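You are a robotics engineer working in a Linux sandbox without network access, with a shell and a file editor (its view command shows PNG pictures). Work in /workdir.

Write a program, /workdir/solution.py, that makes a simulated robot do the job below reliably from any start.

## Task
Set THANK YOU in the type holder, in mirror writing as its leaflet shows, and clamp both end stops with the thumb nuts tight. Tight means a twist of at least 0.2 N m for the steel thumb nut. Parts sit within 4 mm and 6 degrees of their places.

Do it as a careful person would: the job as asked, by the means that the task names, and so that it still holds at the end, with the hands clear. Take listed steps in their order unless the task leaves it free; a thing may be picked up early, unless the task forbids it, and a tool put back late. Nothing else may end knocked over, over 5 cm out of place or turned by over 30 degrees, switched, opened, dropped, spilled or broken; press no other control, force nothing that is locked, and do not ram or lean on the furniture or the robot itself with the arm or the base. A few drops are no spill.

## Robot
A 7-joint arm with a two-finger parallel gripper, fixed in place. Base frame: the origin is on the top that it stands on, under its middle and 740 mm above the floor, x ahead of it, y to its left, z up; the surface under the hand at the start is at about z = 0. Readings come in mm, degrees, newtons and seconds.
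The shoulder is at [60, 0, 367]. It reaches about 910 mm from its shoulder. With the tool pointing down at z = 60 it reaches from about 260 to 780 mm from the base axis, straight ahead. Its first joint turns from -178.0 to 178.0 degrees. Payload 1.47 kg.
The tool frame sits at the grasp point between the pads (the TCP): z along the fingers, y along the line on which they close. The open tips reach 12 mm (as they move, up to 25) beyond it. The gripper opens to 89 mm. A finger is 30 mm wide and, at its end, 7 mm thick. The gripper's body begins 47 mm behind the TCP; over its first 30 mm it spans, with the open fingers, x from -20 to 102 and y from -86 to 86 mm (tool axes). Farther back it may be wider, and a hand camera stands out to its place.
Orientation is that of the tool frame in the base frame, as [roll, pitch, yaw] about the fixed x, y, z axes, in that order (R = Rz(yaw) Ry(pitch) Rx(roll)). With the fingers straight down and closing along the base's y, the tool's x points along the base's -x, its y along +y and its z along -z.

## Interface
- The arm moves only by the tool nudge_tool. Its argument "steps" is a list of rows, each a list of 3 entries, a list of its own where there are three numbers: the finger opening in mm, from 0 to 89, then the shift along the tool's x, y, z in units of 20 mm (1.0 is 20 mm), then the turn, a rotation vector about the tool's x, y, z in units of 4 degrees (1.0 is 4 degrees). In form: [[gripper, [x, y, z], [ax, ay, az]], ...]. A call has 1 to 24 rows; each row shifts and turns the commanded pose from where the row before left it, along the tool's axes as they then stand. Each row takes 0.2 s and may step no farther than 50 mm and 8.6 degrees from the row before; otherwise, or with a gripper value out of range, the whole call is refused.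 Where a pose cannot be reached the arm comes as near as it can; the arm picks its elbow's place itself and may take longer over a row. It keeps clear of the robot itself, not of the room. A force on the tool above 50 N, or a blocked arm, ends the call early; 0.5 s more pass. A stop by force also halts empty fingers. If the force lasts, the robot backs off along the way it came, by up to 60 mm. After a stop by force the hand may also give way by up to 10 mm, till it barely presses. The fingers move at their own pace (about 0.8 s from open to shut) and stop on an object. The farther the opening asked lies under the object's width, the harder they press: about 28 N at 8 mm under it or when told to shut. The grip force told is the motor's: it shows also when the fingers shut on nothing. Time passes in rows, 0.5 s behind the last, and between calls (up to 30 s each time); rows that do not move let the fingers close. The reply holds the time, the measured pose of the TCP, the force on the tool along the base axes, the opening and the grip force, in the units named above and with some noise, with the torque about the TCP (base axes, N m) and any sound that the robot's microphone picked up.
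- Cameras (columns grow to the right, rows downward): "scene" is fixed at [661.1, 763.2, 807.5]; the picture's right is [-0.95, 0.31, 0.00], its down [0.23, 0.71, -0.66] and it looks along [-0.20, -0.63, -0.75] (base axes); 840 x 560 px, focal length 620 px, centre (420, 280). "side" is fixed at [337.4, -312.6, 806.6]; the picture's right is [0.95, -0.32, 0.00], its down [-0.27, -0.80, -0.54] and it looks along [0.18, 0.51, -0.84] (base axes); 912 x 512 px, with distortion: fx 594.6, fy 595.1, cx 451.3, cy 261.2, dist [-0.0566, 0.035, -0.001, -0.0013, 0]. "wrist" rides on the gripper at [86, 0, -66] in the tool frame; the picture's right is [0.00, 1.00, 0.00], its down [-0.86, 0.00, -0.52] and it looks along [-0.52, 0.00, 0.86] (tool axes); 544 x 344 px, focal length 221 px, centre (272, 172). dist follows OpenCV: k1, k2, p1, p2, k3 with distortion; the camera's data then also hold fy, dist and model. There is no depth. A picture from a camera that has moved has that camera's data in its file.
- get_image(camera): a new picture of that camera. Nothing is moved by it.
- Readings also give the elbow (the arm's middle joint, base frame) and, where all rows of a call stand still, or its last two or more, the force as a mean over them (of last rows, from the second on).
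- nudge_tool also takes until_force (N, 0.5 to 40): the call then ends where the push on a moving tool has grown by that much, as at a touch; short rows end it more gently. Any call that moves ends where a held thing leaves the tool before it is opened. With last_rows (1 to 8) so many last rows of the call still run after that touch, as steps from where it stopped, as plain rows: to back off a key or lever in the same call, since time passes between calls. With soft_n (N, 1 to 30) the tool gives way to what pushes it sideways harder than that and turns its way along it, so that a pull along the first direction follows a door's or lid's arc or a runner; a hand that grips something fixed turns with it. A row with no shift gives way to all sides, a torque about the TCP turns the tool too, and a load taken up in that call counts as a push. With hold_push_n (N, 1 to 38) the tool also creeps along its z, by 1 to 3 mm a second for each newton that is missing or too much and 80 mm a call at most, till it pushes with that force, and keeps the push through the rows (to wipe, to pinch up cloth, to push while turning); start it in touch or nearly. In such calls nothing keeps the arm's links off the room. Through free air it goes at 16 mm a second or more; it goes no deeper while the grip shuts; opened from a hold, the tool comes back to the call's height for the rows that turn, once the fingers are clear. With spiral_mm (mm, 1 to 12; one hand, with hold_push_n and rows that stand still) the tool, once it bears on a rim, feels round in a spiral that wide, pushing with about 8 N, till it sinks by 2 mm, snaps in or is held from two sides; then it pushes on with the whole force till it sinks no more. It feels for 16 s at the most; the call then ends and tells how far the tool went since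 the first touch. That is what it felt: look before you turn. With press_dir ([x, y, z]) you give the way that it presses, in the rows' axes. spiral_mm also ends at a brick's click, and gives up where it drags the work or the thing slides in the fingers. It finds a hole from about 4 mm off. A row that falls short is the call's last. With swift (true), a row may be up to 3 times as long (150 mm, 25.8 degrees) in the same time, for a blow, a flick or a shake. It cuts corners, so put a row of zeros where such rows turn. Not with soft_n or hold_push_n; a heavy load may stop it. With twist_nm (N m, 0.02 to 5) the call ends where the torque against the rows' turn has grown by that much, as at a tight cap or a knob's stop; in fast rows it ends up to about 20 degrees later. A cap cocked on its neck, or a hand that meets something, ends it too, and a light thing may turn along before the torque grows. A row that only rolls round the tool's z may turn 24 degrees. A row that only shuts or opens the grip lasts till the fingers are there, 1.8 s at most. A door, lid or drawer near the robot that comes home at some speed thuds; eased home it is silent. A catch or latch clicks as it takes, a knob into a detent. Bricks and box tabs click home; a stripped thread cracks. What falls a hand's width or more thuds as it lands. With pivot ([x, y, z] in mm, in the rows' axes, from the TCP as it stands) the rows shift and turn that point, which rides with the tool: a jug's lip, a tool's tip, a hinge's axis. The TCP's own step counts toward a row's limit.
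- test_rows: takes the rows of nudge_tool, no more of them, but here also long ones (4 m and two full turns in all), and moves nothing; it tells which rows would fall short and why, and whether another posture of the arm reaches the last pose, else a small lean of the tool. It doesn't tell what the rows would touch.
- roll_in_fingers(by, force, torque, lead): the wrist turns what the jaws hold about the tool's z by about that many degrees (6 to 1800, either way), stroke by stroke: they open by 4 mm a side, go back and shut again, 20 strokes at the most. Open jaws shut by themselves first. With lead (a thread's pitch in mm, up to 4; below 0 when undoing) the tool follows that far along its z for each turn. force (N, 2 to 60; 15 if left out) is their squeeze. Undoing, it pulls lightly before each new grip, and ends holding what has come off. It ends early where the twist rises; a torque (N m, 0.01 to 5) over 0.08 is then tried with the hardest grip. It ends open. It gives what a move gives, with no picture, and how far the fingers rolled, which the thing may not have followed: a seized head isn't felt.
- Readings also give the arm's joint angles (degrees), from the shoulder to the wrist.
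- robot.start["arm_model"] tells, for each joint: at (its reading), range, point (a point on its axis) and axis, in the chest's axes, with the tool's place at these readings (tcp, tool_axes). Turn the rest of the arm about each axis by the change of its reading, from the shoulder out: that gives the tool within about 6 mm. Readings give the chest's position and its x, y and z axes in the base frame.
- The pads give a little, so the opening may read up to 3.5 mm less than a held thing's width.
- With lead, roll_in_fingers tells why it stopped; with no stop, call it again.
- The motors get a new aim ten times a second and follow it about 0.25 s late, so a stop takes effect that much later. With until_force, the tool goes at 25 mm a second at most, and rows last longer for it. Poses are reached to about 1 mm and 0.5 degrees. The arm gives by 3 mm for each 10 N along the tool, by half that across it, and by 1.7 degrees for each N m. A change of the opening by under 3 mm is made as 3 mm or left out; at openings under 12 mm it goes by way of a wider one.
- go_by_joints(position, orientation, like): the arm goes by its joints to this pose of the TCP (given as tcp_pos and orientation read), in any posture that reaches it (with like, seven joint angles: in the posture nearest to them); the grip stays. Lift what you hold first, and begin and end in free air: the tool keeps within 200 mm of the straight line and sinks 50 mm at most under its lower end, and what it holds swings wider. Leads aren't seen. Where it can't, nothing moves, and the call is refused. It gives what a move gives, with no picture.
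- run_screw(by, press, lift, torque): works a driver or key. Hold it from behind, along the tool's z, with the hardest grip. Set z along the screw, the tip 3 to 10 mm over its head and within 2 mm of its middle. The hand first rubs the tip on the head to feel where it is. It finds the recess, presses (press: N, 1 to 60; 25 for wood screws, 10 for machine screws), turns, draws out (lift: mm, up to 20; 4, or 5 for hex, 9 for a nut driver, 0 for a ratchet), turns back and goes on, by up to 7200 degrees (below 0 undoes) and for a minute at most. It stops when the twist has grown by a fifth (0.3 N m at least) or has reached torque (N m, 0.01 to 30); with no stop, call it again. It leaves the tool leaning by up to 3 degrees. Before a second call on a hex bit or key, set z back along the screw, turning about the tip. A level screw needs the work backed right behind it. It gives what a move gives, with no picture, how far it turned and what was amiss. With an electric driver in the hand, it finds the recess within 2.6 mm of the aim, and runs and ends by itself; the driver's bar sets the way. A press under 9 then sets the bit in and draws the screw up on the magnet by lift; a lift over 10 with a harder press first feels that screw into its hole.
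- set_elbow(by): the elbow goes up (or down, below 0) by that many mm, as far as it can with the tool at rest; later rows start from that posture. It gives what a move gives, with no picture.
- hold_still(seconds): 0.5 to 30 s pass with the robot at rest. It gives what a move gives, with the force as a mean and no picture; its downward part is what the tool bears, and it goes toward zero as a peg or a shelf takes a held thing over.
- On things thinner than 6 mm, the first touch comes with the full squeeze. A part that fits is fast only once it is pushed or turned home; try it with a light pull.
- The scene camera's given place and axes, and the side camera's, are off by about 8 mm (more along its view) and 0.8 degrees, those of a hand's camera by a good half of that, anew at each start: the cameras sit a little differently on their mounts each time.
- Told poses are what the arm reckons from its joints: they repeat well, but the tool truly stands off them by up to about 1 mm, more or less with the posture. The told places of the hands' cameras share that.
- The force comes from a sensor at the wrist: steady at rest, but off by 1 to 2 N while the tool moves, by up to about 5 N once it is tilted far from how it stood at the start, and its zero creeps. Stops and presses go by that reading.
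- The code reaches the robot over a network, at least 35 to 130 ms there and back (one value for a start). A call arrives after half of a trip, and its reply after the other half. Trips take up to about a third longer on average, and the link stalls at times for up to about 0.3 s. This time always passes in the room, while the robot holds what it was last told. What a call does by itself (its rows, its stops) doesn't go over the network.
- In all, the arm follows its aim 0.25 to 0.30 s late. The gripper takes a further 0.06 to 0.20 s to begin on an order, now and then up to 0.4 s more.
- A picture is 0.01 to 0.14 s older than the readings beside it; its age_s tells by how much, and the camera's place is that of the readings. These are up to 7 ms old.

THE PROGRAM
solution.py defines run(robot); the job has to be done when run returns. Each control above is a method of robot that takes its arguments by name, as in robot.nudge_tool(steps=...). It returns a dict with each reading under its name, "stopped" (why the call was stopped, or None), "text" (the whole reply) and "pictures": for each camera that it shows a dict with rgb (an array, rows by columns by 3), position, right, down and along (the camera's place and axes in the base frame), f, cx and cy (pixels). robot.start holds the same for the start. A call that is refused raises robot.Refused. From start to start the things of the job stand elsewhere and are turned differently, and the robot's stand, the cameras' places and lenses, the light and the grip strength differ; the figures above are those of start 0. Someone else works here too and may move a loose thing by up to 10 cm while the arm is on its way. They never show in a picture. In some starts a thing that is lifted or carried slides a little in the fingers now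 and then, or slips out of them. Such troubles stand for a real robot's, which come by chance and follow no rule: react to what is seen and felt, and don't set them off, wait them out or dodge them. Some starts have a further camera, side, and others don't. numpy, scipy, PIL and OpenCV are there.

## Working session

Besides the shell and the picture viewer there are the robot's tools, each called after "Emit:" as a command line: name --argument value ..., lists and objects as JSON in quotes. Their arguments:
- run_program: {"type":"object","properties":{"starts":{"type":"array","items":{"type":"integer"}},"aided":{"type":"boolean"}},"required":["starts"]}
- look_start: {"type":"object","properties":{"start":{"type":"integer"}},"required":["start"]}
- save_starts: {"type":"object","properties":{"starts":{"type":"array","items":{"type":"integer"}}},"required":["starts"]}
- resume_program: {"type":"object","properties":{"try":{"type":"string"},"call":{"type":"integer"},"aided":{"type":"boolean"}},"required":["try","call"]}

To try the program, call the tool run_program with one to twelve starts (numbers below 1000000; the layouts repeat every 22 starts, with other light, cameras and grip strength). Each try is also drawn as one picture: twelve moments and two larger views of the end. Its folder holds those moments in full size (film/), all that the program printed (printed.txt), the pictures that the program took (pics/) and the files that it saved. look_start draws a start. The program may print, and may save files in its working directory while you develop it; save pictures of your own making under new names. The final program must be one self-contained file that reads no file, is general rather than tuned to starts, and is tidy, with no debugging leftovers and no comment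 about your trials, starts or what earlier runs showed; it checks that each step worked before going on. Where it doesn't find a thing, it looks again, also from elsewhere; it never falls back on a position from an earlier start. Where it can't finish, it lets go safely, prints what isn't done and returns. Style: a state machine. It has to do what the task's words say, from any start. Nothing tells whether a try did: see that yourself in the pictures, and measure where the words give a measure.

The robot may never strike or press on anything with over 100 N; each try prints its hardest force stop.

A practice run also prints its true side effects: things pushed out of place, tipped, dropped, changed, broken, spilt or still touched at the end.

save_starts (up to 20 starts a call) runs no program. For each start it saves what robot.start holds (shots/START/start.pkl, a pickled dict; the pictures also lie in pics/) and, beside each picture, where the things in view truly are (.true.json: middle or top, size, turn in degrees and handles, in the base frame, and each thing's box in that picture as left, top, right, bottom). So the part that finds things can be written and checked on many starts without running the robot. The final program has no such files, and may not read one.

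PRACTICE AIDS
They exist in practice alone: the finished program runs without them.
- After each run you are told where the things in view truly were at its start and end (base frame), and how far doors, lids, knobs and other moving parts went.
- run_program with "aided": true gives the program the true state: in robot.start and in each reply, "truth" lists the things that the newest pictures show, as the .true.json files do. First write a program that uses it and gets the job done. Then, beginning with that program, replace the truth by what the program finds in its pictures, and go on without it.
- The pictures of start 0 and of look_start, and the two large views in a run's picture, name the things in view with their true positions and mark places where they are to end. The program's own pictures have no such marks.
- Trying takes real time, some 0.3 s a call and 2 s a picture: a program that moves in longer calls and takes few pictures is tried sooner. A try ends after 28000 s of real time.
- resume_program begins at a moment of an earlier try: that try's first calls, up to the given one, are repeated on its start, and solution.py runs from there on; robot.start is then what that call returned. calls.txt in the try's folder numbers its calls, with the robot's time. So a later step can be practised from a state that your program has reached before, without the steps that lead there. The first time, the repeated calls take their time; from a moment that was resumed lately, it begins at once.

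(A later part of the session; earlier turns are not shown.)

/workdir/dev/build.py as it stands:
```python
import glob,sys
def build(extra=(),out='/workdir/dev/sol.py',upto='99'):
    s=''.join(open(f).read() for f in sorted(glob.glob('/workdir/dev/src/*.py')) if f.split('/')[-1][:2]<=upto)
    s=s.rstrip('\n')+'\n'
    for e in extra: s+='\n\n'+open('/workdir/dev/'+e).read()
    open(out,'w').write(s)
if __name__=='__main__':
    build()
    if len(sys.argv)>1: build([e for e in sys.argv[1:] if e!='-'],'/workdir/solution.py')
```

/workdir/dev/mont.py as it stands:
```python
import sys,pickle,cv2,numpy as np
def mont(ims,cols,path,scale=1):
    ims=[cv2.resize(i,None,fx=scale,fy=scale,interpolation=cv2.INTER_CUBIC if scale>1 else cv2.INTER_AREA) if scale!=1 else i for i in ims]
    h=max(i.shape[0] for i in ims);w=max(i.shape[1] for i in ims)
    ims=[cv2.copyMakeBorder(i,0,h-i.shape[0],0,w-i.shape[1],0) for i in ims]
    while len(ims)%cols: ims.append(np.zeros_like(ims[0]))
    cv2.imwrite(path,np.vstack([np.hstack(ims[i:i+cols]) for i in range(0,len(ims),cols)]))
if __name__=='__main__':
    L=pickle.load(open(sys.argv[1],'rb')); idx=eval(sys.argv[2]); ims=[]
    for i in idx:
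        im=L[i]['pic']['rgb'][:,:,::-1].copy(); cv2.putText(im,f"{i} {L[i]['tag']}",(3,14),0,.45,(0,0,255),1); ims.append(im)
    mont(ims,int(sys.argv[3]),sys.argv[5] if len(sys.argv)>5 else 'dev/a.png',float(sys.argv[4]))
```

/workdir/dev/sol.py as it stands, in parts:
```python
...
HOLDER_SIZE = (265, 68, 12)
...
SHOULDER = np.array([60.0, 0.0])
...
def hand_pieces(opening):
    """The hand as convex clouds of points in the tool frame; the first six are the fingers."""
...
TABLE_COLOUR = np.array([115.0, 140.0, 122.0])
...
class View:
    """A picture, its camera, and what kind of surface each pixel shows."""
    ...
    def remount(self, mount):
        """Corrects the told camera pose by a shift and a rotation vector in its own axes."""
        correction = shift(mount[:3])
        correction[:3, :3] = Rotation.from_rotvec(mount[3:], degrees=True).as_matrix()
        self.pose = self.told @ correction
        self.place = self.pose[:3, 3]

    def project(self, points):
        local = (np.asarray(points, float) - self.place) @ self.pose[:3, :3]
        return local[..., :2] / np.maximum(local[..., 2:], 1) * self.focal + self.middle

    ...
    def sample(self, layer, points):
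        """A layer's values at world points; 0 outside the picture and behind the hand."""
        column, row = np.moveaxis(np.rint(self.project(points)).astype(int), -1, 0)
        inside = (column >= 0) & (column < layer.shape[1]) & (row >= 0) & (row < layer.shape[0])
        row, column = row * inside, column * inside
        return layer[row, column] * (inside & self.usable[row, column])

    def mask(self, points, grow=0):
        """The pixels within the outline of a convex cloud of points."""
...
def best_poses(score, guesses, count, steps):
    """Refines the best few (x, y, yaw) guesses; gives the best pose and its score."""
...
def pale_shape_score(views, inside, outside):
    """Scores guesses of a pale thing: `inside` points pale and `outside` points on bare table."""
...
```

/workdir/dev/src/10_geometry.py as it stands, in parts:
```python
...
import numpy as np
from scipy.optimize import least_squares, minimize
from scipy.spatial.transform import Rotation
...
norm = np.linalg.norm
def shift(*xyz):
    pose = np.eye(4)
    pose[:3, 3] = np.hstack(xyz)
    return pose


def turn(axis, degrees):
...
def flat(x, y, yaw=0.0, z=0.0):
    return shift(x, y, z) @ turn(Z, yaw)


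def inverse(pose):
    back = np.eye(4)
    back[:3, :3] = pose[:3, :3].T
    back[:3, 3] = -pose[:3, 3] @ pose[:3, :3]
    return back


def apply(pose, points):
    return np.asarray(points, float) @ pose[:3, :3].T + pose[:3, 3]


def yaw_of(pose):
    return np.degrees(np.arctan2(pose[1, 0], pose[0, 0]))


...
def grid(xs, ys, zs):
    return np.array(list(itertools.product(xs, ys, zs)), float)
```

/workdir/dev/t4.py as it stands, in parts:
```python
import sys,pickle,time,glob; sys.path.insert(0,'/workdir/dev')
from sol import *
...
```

Emit:
run_program --starts '[0,8,15]' --aided true

```text
start 0: the program ran to its end; ended at 191 s after 137 calls; force stops 0; side effects: none; picture: runs/013_start0/film.png
truly, at the start (base frame, mm): type holder middle [488.0, 149.0, 19.0], turned -135.0 degrees; letter t type middle [531.0, 395.0, 12.0], turned -9.0 degrees; letter h type middle [483.0, 33.0, 12.0], turned -2.0 degrees; letter a type middle [734.0, 136.0, 12.0], turned -179.0 degrees; letter n type middle [380.0, -83.0, 12.0], turned -70.0 degrees; letter k type middle [759.0, 396.0, 12.0], turned 148.0 degrees; brass space middle [468.0, -121.0, 10.0], turned -105.0 degrees; letter y type middle [394.0, 149.0, 12.0], turned -142.0 degrees; letter o type middle [246.0, 58.0, 12.0], turned 156.0 degrees; letter u type middle [473.0, 246.0, 12.0], turned 45.0 degrees; black end stop middle [560.0, 92.0, 8.0], turned -41.0 degrees; black end stop middle [539.0, 12.0, 8.0], turned 38.0 degrees; steel thumb nut middle [635.0, 235.0, 7.0], turned 177.0 degrees; steel thumb nut middle [441.0, -9.0, 7.0], turned 17.0 degrees; letter e type middle [696.0, 315.0, 12.0], turned -132.0 degrees
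truly, at the end (base frame, mm): type holder middle [488.0, 149.0, 19.0], turned -135.0 degrees; letter t type middle [531.0, 395.0, 12.0], turned -9.0 degrees; letter h type middle [483.0, 33.0, 12.0], turned -2.0 degrees; letter a type middle [734.0, 136.0, 12.0], turned -179.0 degrees; letter n type middle [380.0, -83.0, 12.0], turned -70.0 degrees; letter k type middle [759.0, 396.0, 12.0], turned 148.0 degrees; brass space middle [468.0, -121.0, 10.0], turned -105.0 degrees; letter y type middle [394.0, 149.0, 12.0], turned -142.0 degrees; letter o type middle [246.0, 58.0, 12.0], turned 156.0 degrees; letter u type middle [473.0, 246.0, 12.0], turned 45.0 degrees; black end stop middle [560.0, 92.0, 8.0], turned -41.0 degrees; black end stop middle [539.0, 12.0, 8.0], turned 38.0 degrees; steel thumb nut middle [635.0, 235.0, 7.0], turned 177.0 degrees; steel thumb nut middle [441.0, -9.0, 7.0], turned 17.0 degrees; letter e type middle [696.0, 315.0, 12.0], turned -132.0 degrees
survey 50.67537125248489 True [ 60.767525    -7.62724069  -1.1477445  125.67518317 -19.66495258
  66.14644905 107.64501231] [ 54.4  -7.9   5.1 126.  -18.9  65.7 107. ]
survey 19.675371252484886 True [ 29.77268282  -7.62007553  -1.14764115 125.66744087 -19.66415908
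  66.1485133  107.64948903] [ 30.2  -7.8  -1.7 125.9 -19.7  66.  107.4]
survey -11.324628747515115 True [ -21.42770587   -7.62308777    1.14745179  125.6723145    19.66476001
   66.14804384 -107.64408621] [ -15.5   -7.8   -4.6  125.8   18.8   65.8 -106.8]
survey -42.32462874751511 True [ -52.42193802   -7.62912874    1.14763493  125.67892983   19.66561184
   66.1457769  -107.63897326] [ -50.    -7.6   -1.1  125.6   19.3   66.2 -107.5]
survey -73.32462874751512 True [ -83.41894033   -7.63852186    1.1475172   125.68884493   19.66617042
   66.14446906 -107.63665411] [ -80.5   -7.6   -1.8  125.6   19.4   66.3 -107.7]
posture [ -32.    1.    0.  159.   10.   29. -160.] [ -21.9    0.7   -9.8  158.8   10.2   29.8 -161. ]
no travel O None
no view K 125

start 8: the program ran to its end; ended at 173 s after 129 calls; force stops 0; side effects: none; picture: runs/013_start8/film.png
truly, at the start (base frame, mm): type holder middle [222.0, 350.0, 19.0], turned 85.0 degrees; letter t type middle [269.0, 627.0, 12.0], turned 126.0 degrees; letter h type middle [373.0, 426.0, 12.0], turned 25.0 degrees; letter a type middle [305.0, 495.0, 12.0], turned -49.0 degrees; letter n type middle [187.0, 30.0, 12.0], turned 102.0 degrees; letter k type middle [233.0, 749.0, 12.0], turned 123.0 degrees; brass space middle [361.0, 185.0, 10.0], turned 111.0 degrees; letter y type middle [23.0, 562.0, 12.0], turned -86.0 degrees; letter o type middle [313.0, 240.0, 12.0], turned 63.0 degrees; letter u type middle [421.0, 710.0, 12.0], turned -134.0 degrees; black end stop middle [361.0, 516.0, 8.0], turned -47.0 degrees; black end stop middle [331.0, 316.0, 8.0], turned 30.0 degrees; steel thumb nut middle [293.0, 674.0, 7.0], turned -73.0 degrees; steel thumb nut middle [305.0,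 153.0, 7.0], turned 160.0 degrees; type leaflet middle [517.0, 427.0, 133.0], turned -91.0 degrees; letter v type middle [150.0, 140.0, 12.0], turned -90.0 degrees
truly, at the end (base frame, mm): type holder middle [222.0, 350.0, 19.0], turned 85.0 degrees; letter t type middle [269.0, 627.0, 12.0], turned 126.0 degrees; letter h type middle [373.0, 426.0, 12.0], turned 25.0 degrees; letter a type middle [305.0, 495.0, 12.0], turned -49.0 degrees; letter n type middle [187.0, 30.0, 12.0], turned 102.0 degrees; letter k type middle [233.0, 749.0, 12.0], turned 123.0 degrees; brass space middle [361.0, 185.0, 10.0], turned 111.0 degrees; letter y type middle [23.0, 562.0, 12.0], turned -86.0 degrees; letter o type middle [313.0, 240.0, 12.0], turned 63.0 degrees; letter u type middle [421.0, 710.0, 12.0], turned -134.0 degrees; black end stop middle [361.0, 516.0, 8.0], turned -47.0 degrees; black end stop middle [331.0, 316.0, 8.0], turned 30.0 degrees; steel thumb nut middle [293.0, 674.0, 7.0], turned -73.0 degrees; steel thumb nut middle [305.0, 153.0, 7.0], turned 160.0 degrees; letter e type middle [220.0, 665.0, 12.0], turned -87.0 degrees; letter v type middle [150.0, 140.0, 12.0], turned -90.0 degrees
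survey 105.67374430254692 False None [  48.2   -9.3    5.9  126.5    1.    62.7 -126.4]
survey 74.67374430254692 True [ 84.78929867  -7.63366375  -1.14538027 125.69022576 -19.65925844
  66.152741   107.65915381] [ 81.6  -7.6   1.9 125.7 -19.2  66.2 107.3]
survey 43.67374430254692 True [  33.56775748   -7.64829701    1.14659744  125.70930355   19.66903989
   66.14707359 -107.65967988] [  33.7   -7.4    0.9  125.3   19.6   66.5 -107.7]
survey 12.673744302546922 True [   2.56134992   -7.65153447    1.14605479  125.71225807   19.66827634
   66.14938592 -107.66589752] [   4.1   -7.6   -0.3  125.7   19.6   66.1 -107.5]
survey -18.326255697453078 True [ -28.44545872   -7.64934182    1.14567004  125.70956585   19.66736214
   66.15195757 -107.67220095] [ -26.6   -7.9   -0.5  125.9   19.5   66.  -107.4]
no view N 180
no view N 125
no view N 125
no travel R None
no travel R None
no view V 180
no view V 125
no view V 125
no view U 125

start 15: the program ran to its end; ended at 167 s after 132 calls; force stops 0; side effects: none; picture: runs/013_start15/film.png
truly, at the start (base frame, mm): type holder middle [306.0, 88.0, 19.0], turned -60.0 degrees; letter t type middle [519.0, 109.0, 12.0], turned -89.0 degrees; letter h type middle [363.0, -241.0, 12.0], turned -145.0 degrees; letter a type middle [472.0, 208.0, 12.0], turned -116.0 degrees; letter n type middle [204.0, -155.0, 12.0], turned 149.0 degrees; letter k type middle [456.0, 75.0, 12.0], turned -123.0 degrees; brass space middle [101.0, -231.0, 10.0], turned 81.0 degrees; letter y type middle [492.0, 149.0, 12.0], turned -101.0 degrees; letter o type middle [161.0, -52.0, 12.0], turned -8.0 degrees; letter u type middle [734.0, 191.0, 12.0], turned -177.0 degrees; black end stop middle [343.0, 299.0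, 8.0], turned -180.0 degrees; black end stop middle [254.0, -193.0, 8.0], turned 9.0 degrees; steel thumb nut middle [505.0, 41.0, 7.0], turned -90.0 degrees; steel thumb nut middle [521.0, -24.0, 7.0], turned -161.0 degrees; type leaflet middle [662.0, -139.0, 133.0], turned -137.0 degrees; letter e type middle [590.0, 209.0, 12.0], turned -132.0 degrees
truly, at the end (base frame, mm): type holder middle [306.0, 88.0, 19.0], turned -60.0 degrees; letter t type middle [519.0, 109.0, 12.0], turned -89.0 degrees; letter h type middle [363.0, -241.0, 12.0], turned -145.0 degrees; letter a type middle [472.0, 208.0, 12.0], turned -116.0 degrees; letter n type middle [204.0, -155.0, 12.0], turned 149.0 degrees; letter k type middle [456.0, 75.0, 12.0], turned -123.0 degrees; brass space middle [101.0, -231.0, 10.0], turned 81.0 degrees; letter y type middle [492.0, 149.0, 12.0], turned -101.0 degrees; letter o type middle [161.0, -52.0, 12.0], turned -8.0 degrees; letter u type middle [734.0, 191.0, 12.0], turned -177.0 degrees; black end stop middle [343.0, 299.0, 8.0], turned -180.0 degrees; black end stop middle [254.0, -193.0, 8.0], turned 9.0 degrees; steel thumb nut middle [505.0, 41.0, 7.0], turned -90.0 degrees; steel thumb nut middle [521.0, -24.0, 7.0], turned -161.0 degrees; letter e type middle [590.0, 209.0, 12.0], turned -132.0 degrees; letter v type middle [170.0, -113.0, 12.0], turned -135.0 degrees
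survey 47.15072189733864 True [ 57.26754637  -7.63417268  -1.14570229 125.65306424 -19.6605842
  66.17070608 107.64775393] [ 61.7  -7.6  -5.4 125.5 -20.2  66.4 108. ]
survey 16.150721897338645 True [ 26.27297247  -7.62746419  -1.14556466 125.64577805 -19.65976393
  66.17286096 107.65250959] [ 26.1  -7.6  -1.1 125.6 -19.5  66.2 107.4]
survey -14.849278102661355 True [ -24.95092931   -7.64334329    1.14592143  125.65857359   19.65803125
   66.17475917 -107.64499218] [ -23.6   -7.5   -0.2  125.5   19.5   66.4 -107.5]
survey -45.84927810266136 True [ -55.94540487   -7.6498771     1.14607193  125.66568328   19.65885952
   66.17257314 -107.64013424] [ -52.8   -7.7   -2.   125.6   19.3   66.1 -107.3]
survey -76.84927810266136 True [ -86.94279509   -7.65949236    1.14592109  125.67580255   19.65937028
   66.17140628 -107.63819156] [ -83.1   -7.5   -2.6  125.6   19.2   66.1 -107.5]
no view V 125
no view V 125
no view O 180
no view O 125
no view O 125
```

```bash
cd /workdir; python3 dev/mont.py runs/013_start15/log.pkl "list(range(12))" 3 1; cat > dev/t5.py <<'E'
import sys,pickle,time,glob; sys.path.insert(0,'/workdir/dev')
from sol import *
from mont import mont
def short(n):
    return n[7].upper() if n.startswith('letter') else 'stop' if 'stop' in n else 'nut' if 'nut' in n else 'space' if 'space' in n else 'holder' if 'holder' in n else None
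if __name__=='__main__':
  ims=[]
  for s in (0,8,15):
    L=pickle.load(open(f'runs/013_start{s}/log.pkl','rb'))
    for d in L:
        if d['tag'].endswith('125'):
            im=d['pic']['rgb'][55:175,212:332,::-1].copy(); im=cv2.resize(im,None,fx=1.6,fy=1.6,interpolation=cv2.INTER_CUBIC); cv2.putText(im,f"{s} {d['tag']}",(2,12),0,.4,(0,0,255)); ims.append(im)
  mont(ims,11,'dev/b.png')
E
python3 dev/t5.py
```

```text
(no output)
```

View /workdir/dev/a.png

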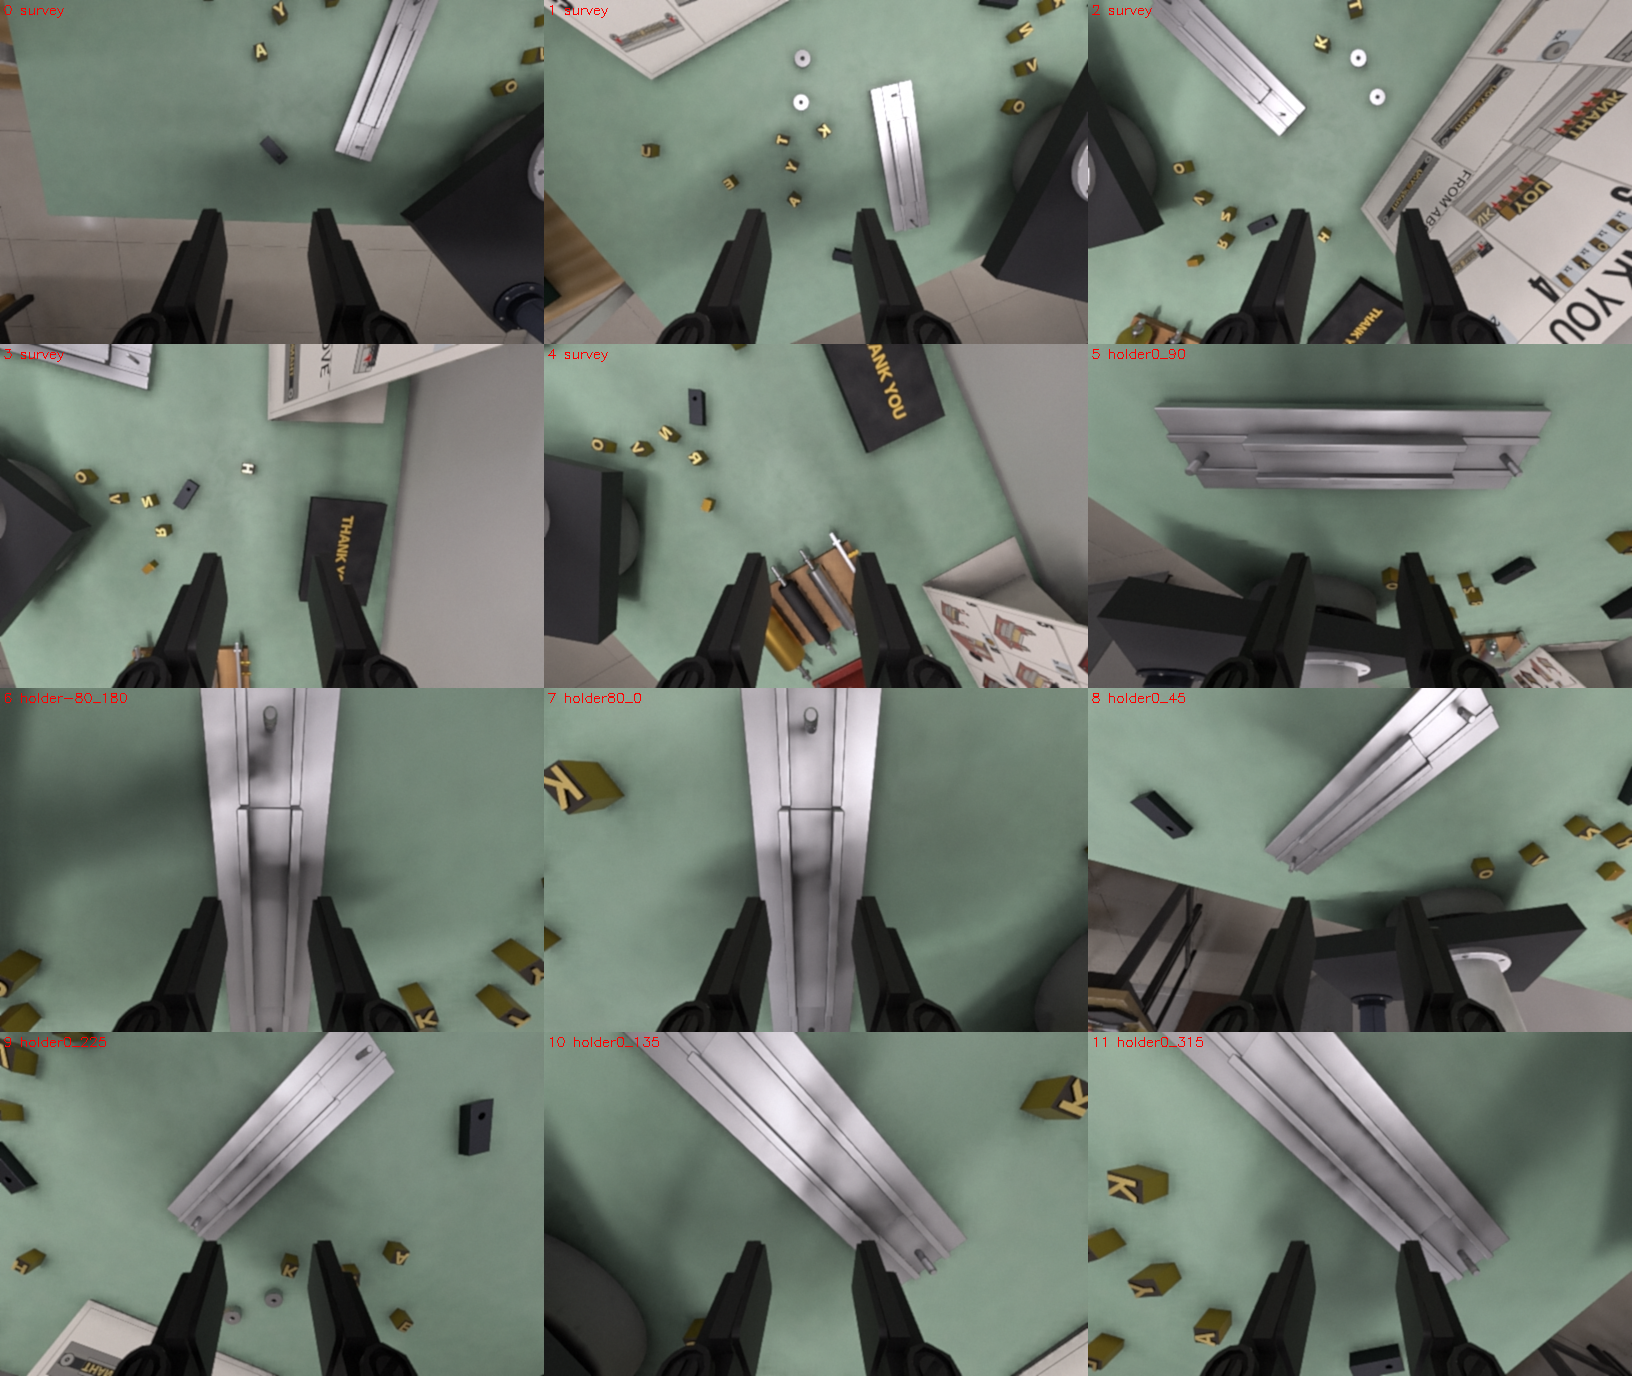

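View /workdir/dev/b.png

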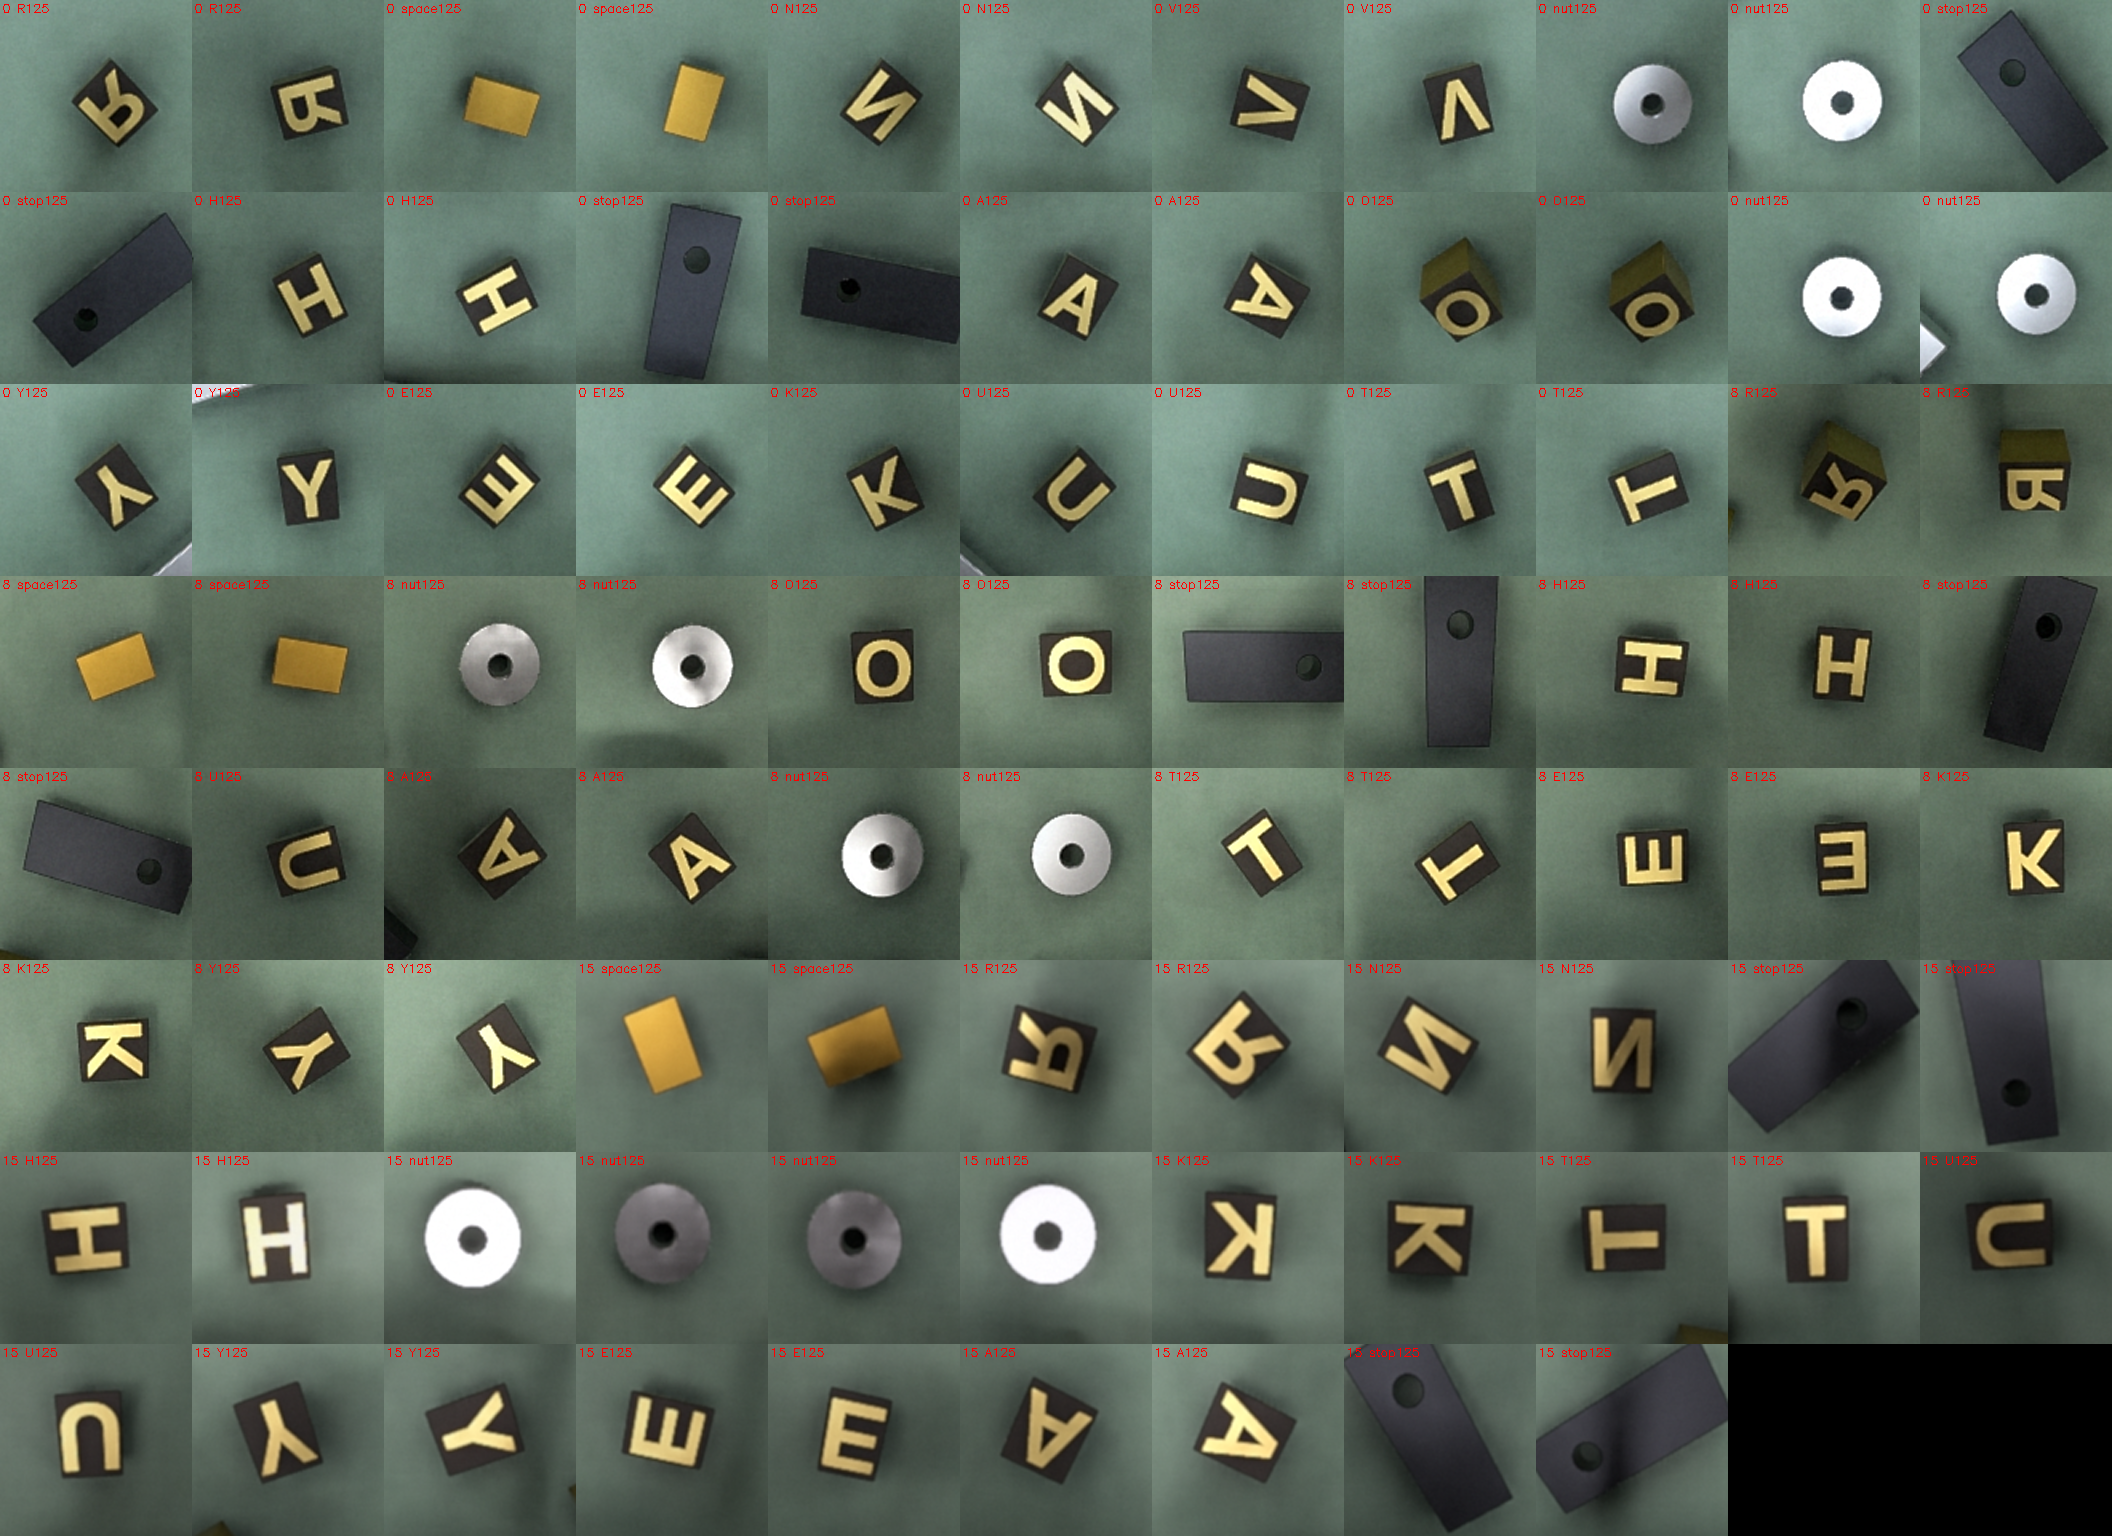

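```bash
cd /workdir/dev/src; cat > 45_holder.py <<'E'
def find_holder(views, near=None):
    """The holder's pose to a few mm, and how well it matches (1 at best)."""
    length, width, top = HOLDER_SIZE
    inside = grid(np.linspace(-1, 1, 9) * (length / 2 - 6), np.array([-1, 0, 1]) * (width / 2 - 6), (top,))
    outside = np.vstack([grid(np.linspace(-1, 1, 7) * length / 2, (-width / 2 - 12, width / 2 + 12), (6,)),
                         grid((-length / 2 - 12, length / 2 + 12), np.linspace(-1, 1, 5) * width / 2, (6,))])
    if near is None:
        spots = grid(np.arange(-200, 850, 12), np.arange(-750, 750, 12), (top,))
        spots = spots[sum(view.sample(view.grey, spots) for view in views) > 0]
        spots = spots[norm(spots[:, :2] - SHOULDER, axis=1) < 750]
        guesses = np.vstack([spots * (1, 1, 0) + yaw * Z for yaw in range(0, 180, 9)])
    else:
        guesses = np.r_[near[:2, 3], yaw_of(near)] + grid(*[(-16, 0, 16)] * 2, (-4, 0, 4))
    return best_poses(pale_shape_score(views, inside, outside), guesses, 12, (6, 6, 3))


def holder_rim(view, holder, reach):
    """Points of the rim of the holder's base: in its frame, and as pixels with their normals."""
    length, width, top = HOLDER_SIZE
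    points, tangents = [], []
    for yaw, out, side in ((0, length, width), (90, width, length), (180, length, width), (270, width, length)):
        along = np.arange(4 - side / 2, side / 2 - 3.9, 3.0 if side == width else 5.0)
        points.append(apply(turn(Z, yaw), grid((out / 2,), along, (top,))))
        tangents.append(np.tile(apply(turn(Z, yaw), Y), (len(along), 1)))
    points = np.vstack(points)
    pixels = view.project(apply(holder, points))
    tangents = view.project(apply(holder, points + np.vstack(tangents))) - pixels
    tangents /= norm(tangents, axis=1, keepdims=True) + 1e-9
    normals = tangents[:, ::-1] * (-1, 1)
    blur = 0.8 + reach / 6
    offsets = np.arange(-reach - 2 * blur, reach + 2 * blur, 0.5)
    taps = (pixels[:, None, None] + normals[:, None, None] * offsets[:, None, None]
            + tangents[:, None, None] * np.arange(-2, 3)[:, None]).astype(np.float32)

    def profile(layer):
        maps = taps.reshape(len(points), -1, 2)
        return cv2.remap(layer.astype(np.float32), maps, None, cv2.INTER_LINEAR).reshape(taps.shape[:3]).mean(2)

    red, green, _ = view.rgb.transpose(2, 0, 1)
    paleness = profile(red - green * TABLE_COLOUR[0] / TABLE_COLOUR[1])
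    fall = -gaussian_filter1d(paleness, 2 * blur, axis=1, order=1, mode="nearest") * 5 * blur
    peak = np.where(abs(offsets) <= reach, fall, -np.inf).argmax(1)
    each = np.arange(len(points))
    before, at, after = (fall[each, peak + i] for i in (-1, 0, 1))
    found = offsets[peak] + 0.25 * (before - after) / np.minimum(before - 2 * at + after, -1e-6)
    good = ((at > 5) & (at >= before) & (at >= after) & (profile(view.usable & ~view.brass).min(1) > 0.99)
            & (profile(view.grey)[:, 0] > 0.5))
    return points[good], (pixels + normals * found[:, None])[good], normals[good]


def rim_errors(view, holder, rim):
    points, pixels, normals = rim
    return ((view.project(apply(holder, points)) - pixels) * normals).sum(1)


def fit_holder(view, holder, reaches=(8, 3)):
    """Refines the holder's pose along what the picture shows of it; None if it isn't there."""
    start, change = holder, np.zeros(3)
    for reach in reaches:
        rim = holder_rim(view, holder, reach)
        if len(rim[0]) < 20:
            return None
        change = least_squares(lambda c: np.r_[rim_errors(view, start @ flat(*c), rim), 0.1 * c],
                               change, loss="soft_l1", f_scale=0.4).x
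        holder = start @ flat(*change)
    return holder if np.median(abs(rim_errors(view, holder, rim))) < 0.8 else None


def calibrate(views, holder):
    """The wrist camera's true mount and the holder's pose from several views; also the error in pixels."""
    rims = [holder_rim(view, find_holder([view], holder)[0], 16) for view in views]

    def errors(values):
        for view in views:
            view.remount(values[:6])
        pose = holder @ flat(*values[6:9])
        return np.concatenate([rim_errors(view, pose, rim) + values[9] for view, rim in zip(views, rims)]
                              + [values * (0.02, 0.02, 0.02, 0.3, 0.3, 0.3, 0, 0, 0, 1)])

    values = np.zeros(10)
    for reach in (8, 3, 3):
        values = least_squares(errors, values, loss="soft_l1", f_scale=0.4).x
        errors(values)
        rims = [holder_rim(view, holder @ flat(*values[6:9]), reach) for view in views]
    result = least_squares(errors, values, loss="soft_l1", f_scale=0.4)
    fewest = min(len(rim[0]) for rim in rims)
    error = np.percentile(abs(errors(result.x)), 75) if fewest > 25 else np.inf
    calibrate.last = result.x
    return result.x[:6], holder @ flat(*result.x[6:9]), error


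E
sed -i 's/^from scipy.optimize import least_squares, minimize/from scipy.ndimage import gaussian_filter1d\nfrom scipy.optimize import least_squares/' 10_geometry.py
cd /workdir; python3 dev/build.py; cat > dev/ut.py <<'E'
import sys,pickle,time,glob; sys.path.insert(0,'/workdir/dev')
from sol import *
from mont import mont
np.set_printoptions(precision=2,suppress=True,linewidth=200)
def short(n):
    return n[7].upper() if n.startswith('letter') else 'stop' if 'stop' in n else 'nut' if 'nut' in n else 'space' if 'space' in n else 'holder' if 'holder' in n else None
def toolpose(d):
    p=shift(d['st']['tcp_pos']); p[:3,:3]=Rotation.from_euler('xyz',d['st']['orientation'],degrees=True).as_matrix(); return p
def mkview(d,mount=np.zeros(6)):
    v=View(d['pic'],mount)
    if 'st' in d:
        for piece in hand_pieces(d['st']['gripper_width'])[:6]: v.usable&=~v.mask(apply(toolpose(d),piece),5 if mount.any() else 20)
    return v
def xyy(p): return np.r_[p[:2,3],yaw_of(p)]
E
cat > dev/t6.py <<'E'
from ut import *
M={}
for s in (0,8,15):
    L=pickle.load(open(f'runs/013_start{s}/log.pkl','rb'))
    sv=[mkview(d) for d in L if d['tag']=='survey']; t=time.time(); h,sc=find_holder(sv); print(s,xyy(h),sc,time.time()-t)
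    hv=[d for d in L if d['tag'].startswith('holder')]; print([d['tag'] for d in hv])
    for sel in (range(len(hv)),range(4),range(4,len(hv)),[0,1,4,5]):
        vs=[mkview(hv[i]) for i in sel]; t=time.time(); m,hh,e=calibrate(vs,h); print(m,xyy(hh),round(e,2),calibrate.last[9].round(2),round(time.time()-t,1))
        if s not in M: M[s]=m; H=hh
    for d in hv:
        v=mkview(d,M[s]); f=fit_holder(v,H); print('  ',d['tag'],None if f is None else xyy(inverse(H)@f),len(holder_rim(v,H,3)[0]))
pickle.dump(M,open('dev/M.pkl','wb')); print(np.load('dev/d1.npy'))
E
python3 dev/t6.py
```

```text
0 [481.   135.78  46.11] 0.18333333333333335 0.6154594421386719
['holder0_90', 'holder0_270', 'holder-80_180', 'holder80_0', 'holder0_45', 'holder0_225', 'holder0_135', 'holder0_315']
[-6.66 -2.01  4.78 -0.79 -0.04 -0.37] [488.27 148.77  45.36] 0.42 -0.47 0.3
[-3.53 -1.99  4.95 -0.73 -0.91  0.4 ] [488.32 148.71  44.38] 0.39 -0.69 0.1
[-5.97 -1.29  4.78 -0.65 -0.1  -0.66] [488.28 148.85  45.6 ] 0.31 -0.33 0.1
[-4.85 -1.97  4.73 -0.78 -0.12 -1.45] [488.38 148.84  46.38] 0.3 -0.48 0.1
   holder0_90 [0.09 0.27 0.02] 146
   holder0_270 [ 0.39 -0.26  0.11] 146
   holder-80_180 [-0.18 -0.32 -0.05] 86
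   holder80_0 [ 0.02 -0.24 -0.03] 88
   holder0_45 [ 0.11 -0.15  0.01] 129
   holder0_225 [-0.08 -0.03  0.08] 128
   holder0_135 [ 0.59  0.14 -0.22] 91
   holder0_315 [ 0.26  0.17 -0.09] 95
8 [220.72 352.5   86.25] 0.36123456790123465 0.5600922107696533
['holder0_90', 'holder0_270', 'holder-80_180', 'holder80_0', 'holder0_45', 'holder0_225', 'holder0_135', 'holder0_315']
[-6.32  3.16  7.39 -0.12  0.02  0.6 ] [222.25 350.11  85.36] 0.4 -0.59 0.2
[-5.3   2.84  7.57 -0.18 -0.28  0.89] [222.23 350.06  85.03] 0.36 -0.73 0.1
[-3.42  5.85  8.16  0.52 -0.88  1.57] [222.25 350.17  84.09] 0.27 -0.52 0.1
[-6.58  3.47  7.73 -0.05  0.33 -0.28] [222.12 350.06  86.31] 0.27 -0.57 0.1
   holder0_90 [-0.03 -0.02  0.09] 146
   holder0_270 [-0.17  0.22 -0.01] 145
   holder-80_180 [-1.73 -0.33 -0.11] 93
   holder80_0 [-0.44 -0.01 -0.2 ] 89
   holder0_45 [-0.25  0.13  0.09] 124
   holder0_225 [0.25 0.14 0.15] 122
   holder0_135 [-0.5  -0.02 -0.28] 88
   holder0_315 [ 0.76 -0.19 -0.27] 88
15 [299.5   84.   119.25] 0.3064197530864197 0.5285656452178955
['holder0_90', 'holder-80_180', 'holder80_0', 'holder0_45', 'holder0_225', 'holder0_135', 'holder0_315']
[ 2.38  0.21 23.97  0.02  0.14  0.43] [307.08  87.95 119.09] 0.38 -0.43 0.2
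[ 3.03  0.78 23.73  0.18  0.04  0.8 ] [307.54  87.03 118.63] 0.34 -0.36 0.2
[ 3.9   1.63 24.4   0.43  0.3  -1.42] [307.01  88.13 120.93] 0.28 -0.46 0.2
[ 2.66  1.87 24.71  0.5  -0.05  0.58] [306.6   87.92 118.88] 0.34 -0.54 0.2
   holder0_90 [ 0.04  0.2  -0.  ] 138
   holder-80_180 None 46
   holder80_0 None 47
   holder0_45 [ 0.02 -0.23 -0.06] 127
   holder0_225 [-0.03 -0.03  0.17] 119
   holder0_135 [-0.05 -0.13 -0.18] 81
   holder0_315 [ 0.34  0.04 -0.15] 81
[-5.11 -1.69  4.82 -0.67 -0.48 -0.22  0.  ]
```

```bash
cd /workdir; cat > dev/t7.py <<'E'
from ut import *
M=pickle.load(open('dev/M.pkl','rb')); ims=[]
for s,idx in ((15,(5,6,10)),(8,(5,7,11))):
    L=pickle.load(open(f'runs/013_start{s}/log.pkl','rb'))
    h,sc=find_holder([mkview(d) for d in L if d['tag']=='survey']); m,H,e=calibrate([mkview(d) for d in L if d['tag'].startswith('holder')],h)
    for i in idx:
        v=mkview(L[i],m); rim=holder_rim(v,H,3); e=rim_errors(v,H,rim)
        im=v.rgb.clip(0,255).astype(np.uint8)[:,:,::-1].copy(); im[~v.usable]//=2; im[~v.usable,2]+=60
        im=cv2.resize(im,None,fx=1.8,fy=1.8,interpolation=cv2.INTER_CUBIC)
        for p,n,x in zip(rim[1],rim[2],e):
            a=(p+.5)*1.8-.5; cv2.line(im,tuple(a.round().astype(int)),tuple((a-n*x*15).round().astype(int)),(0,0,255),1)
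        ims.append(im)
mont(ims,2,'dev/a.png')
E
python3 dev/t7.py
```

```text
(no output)
```

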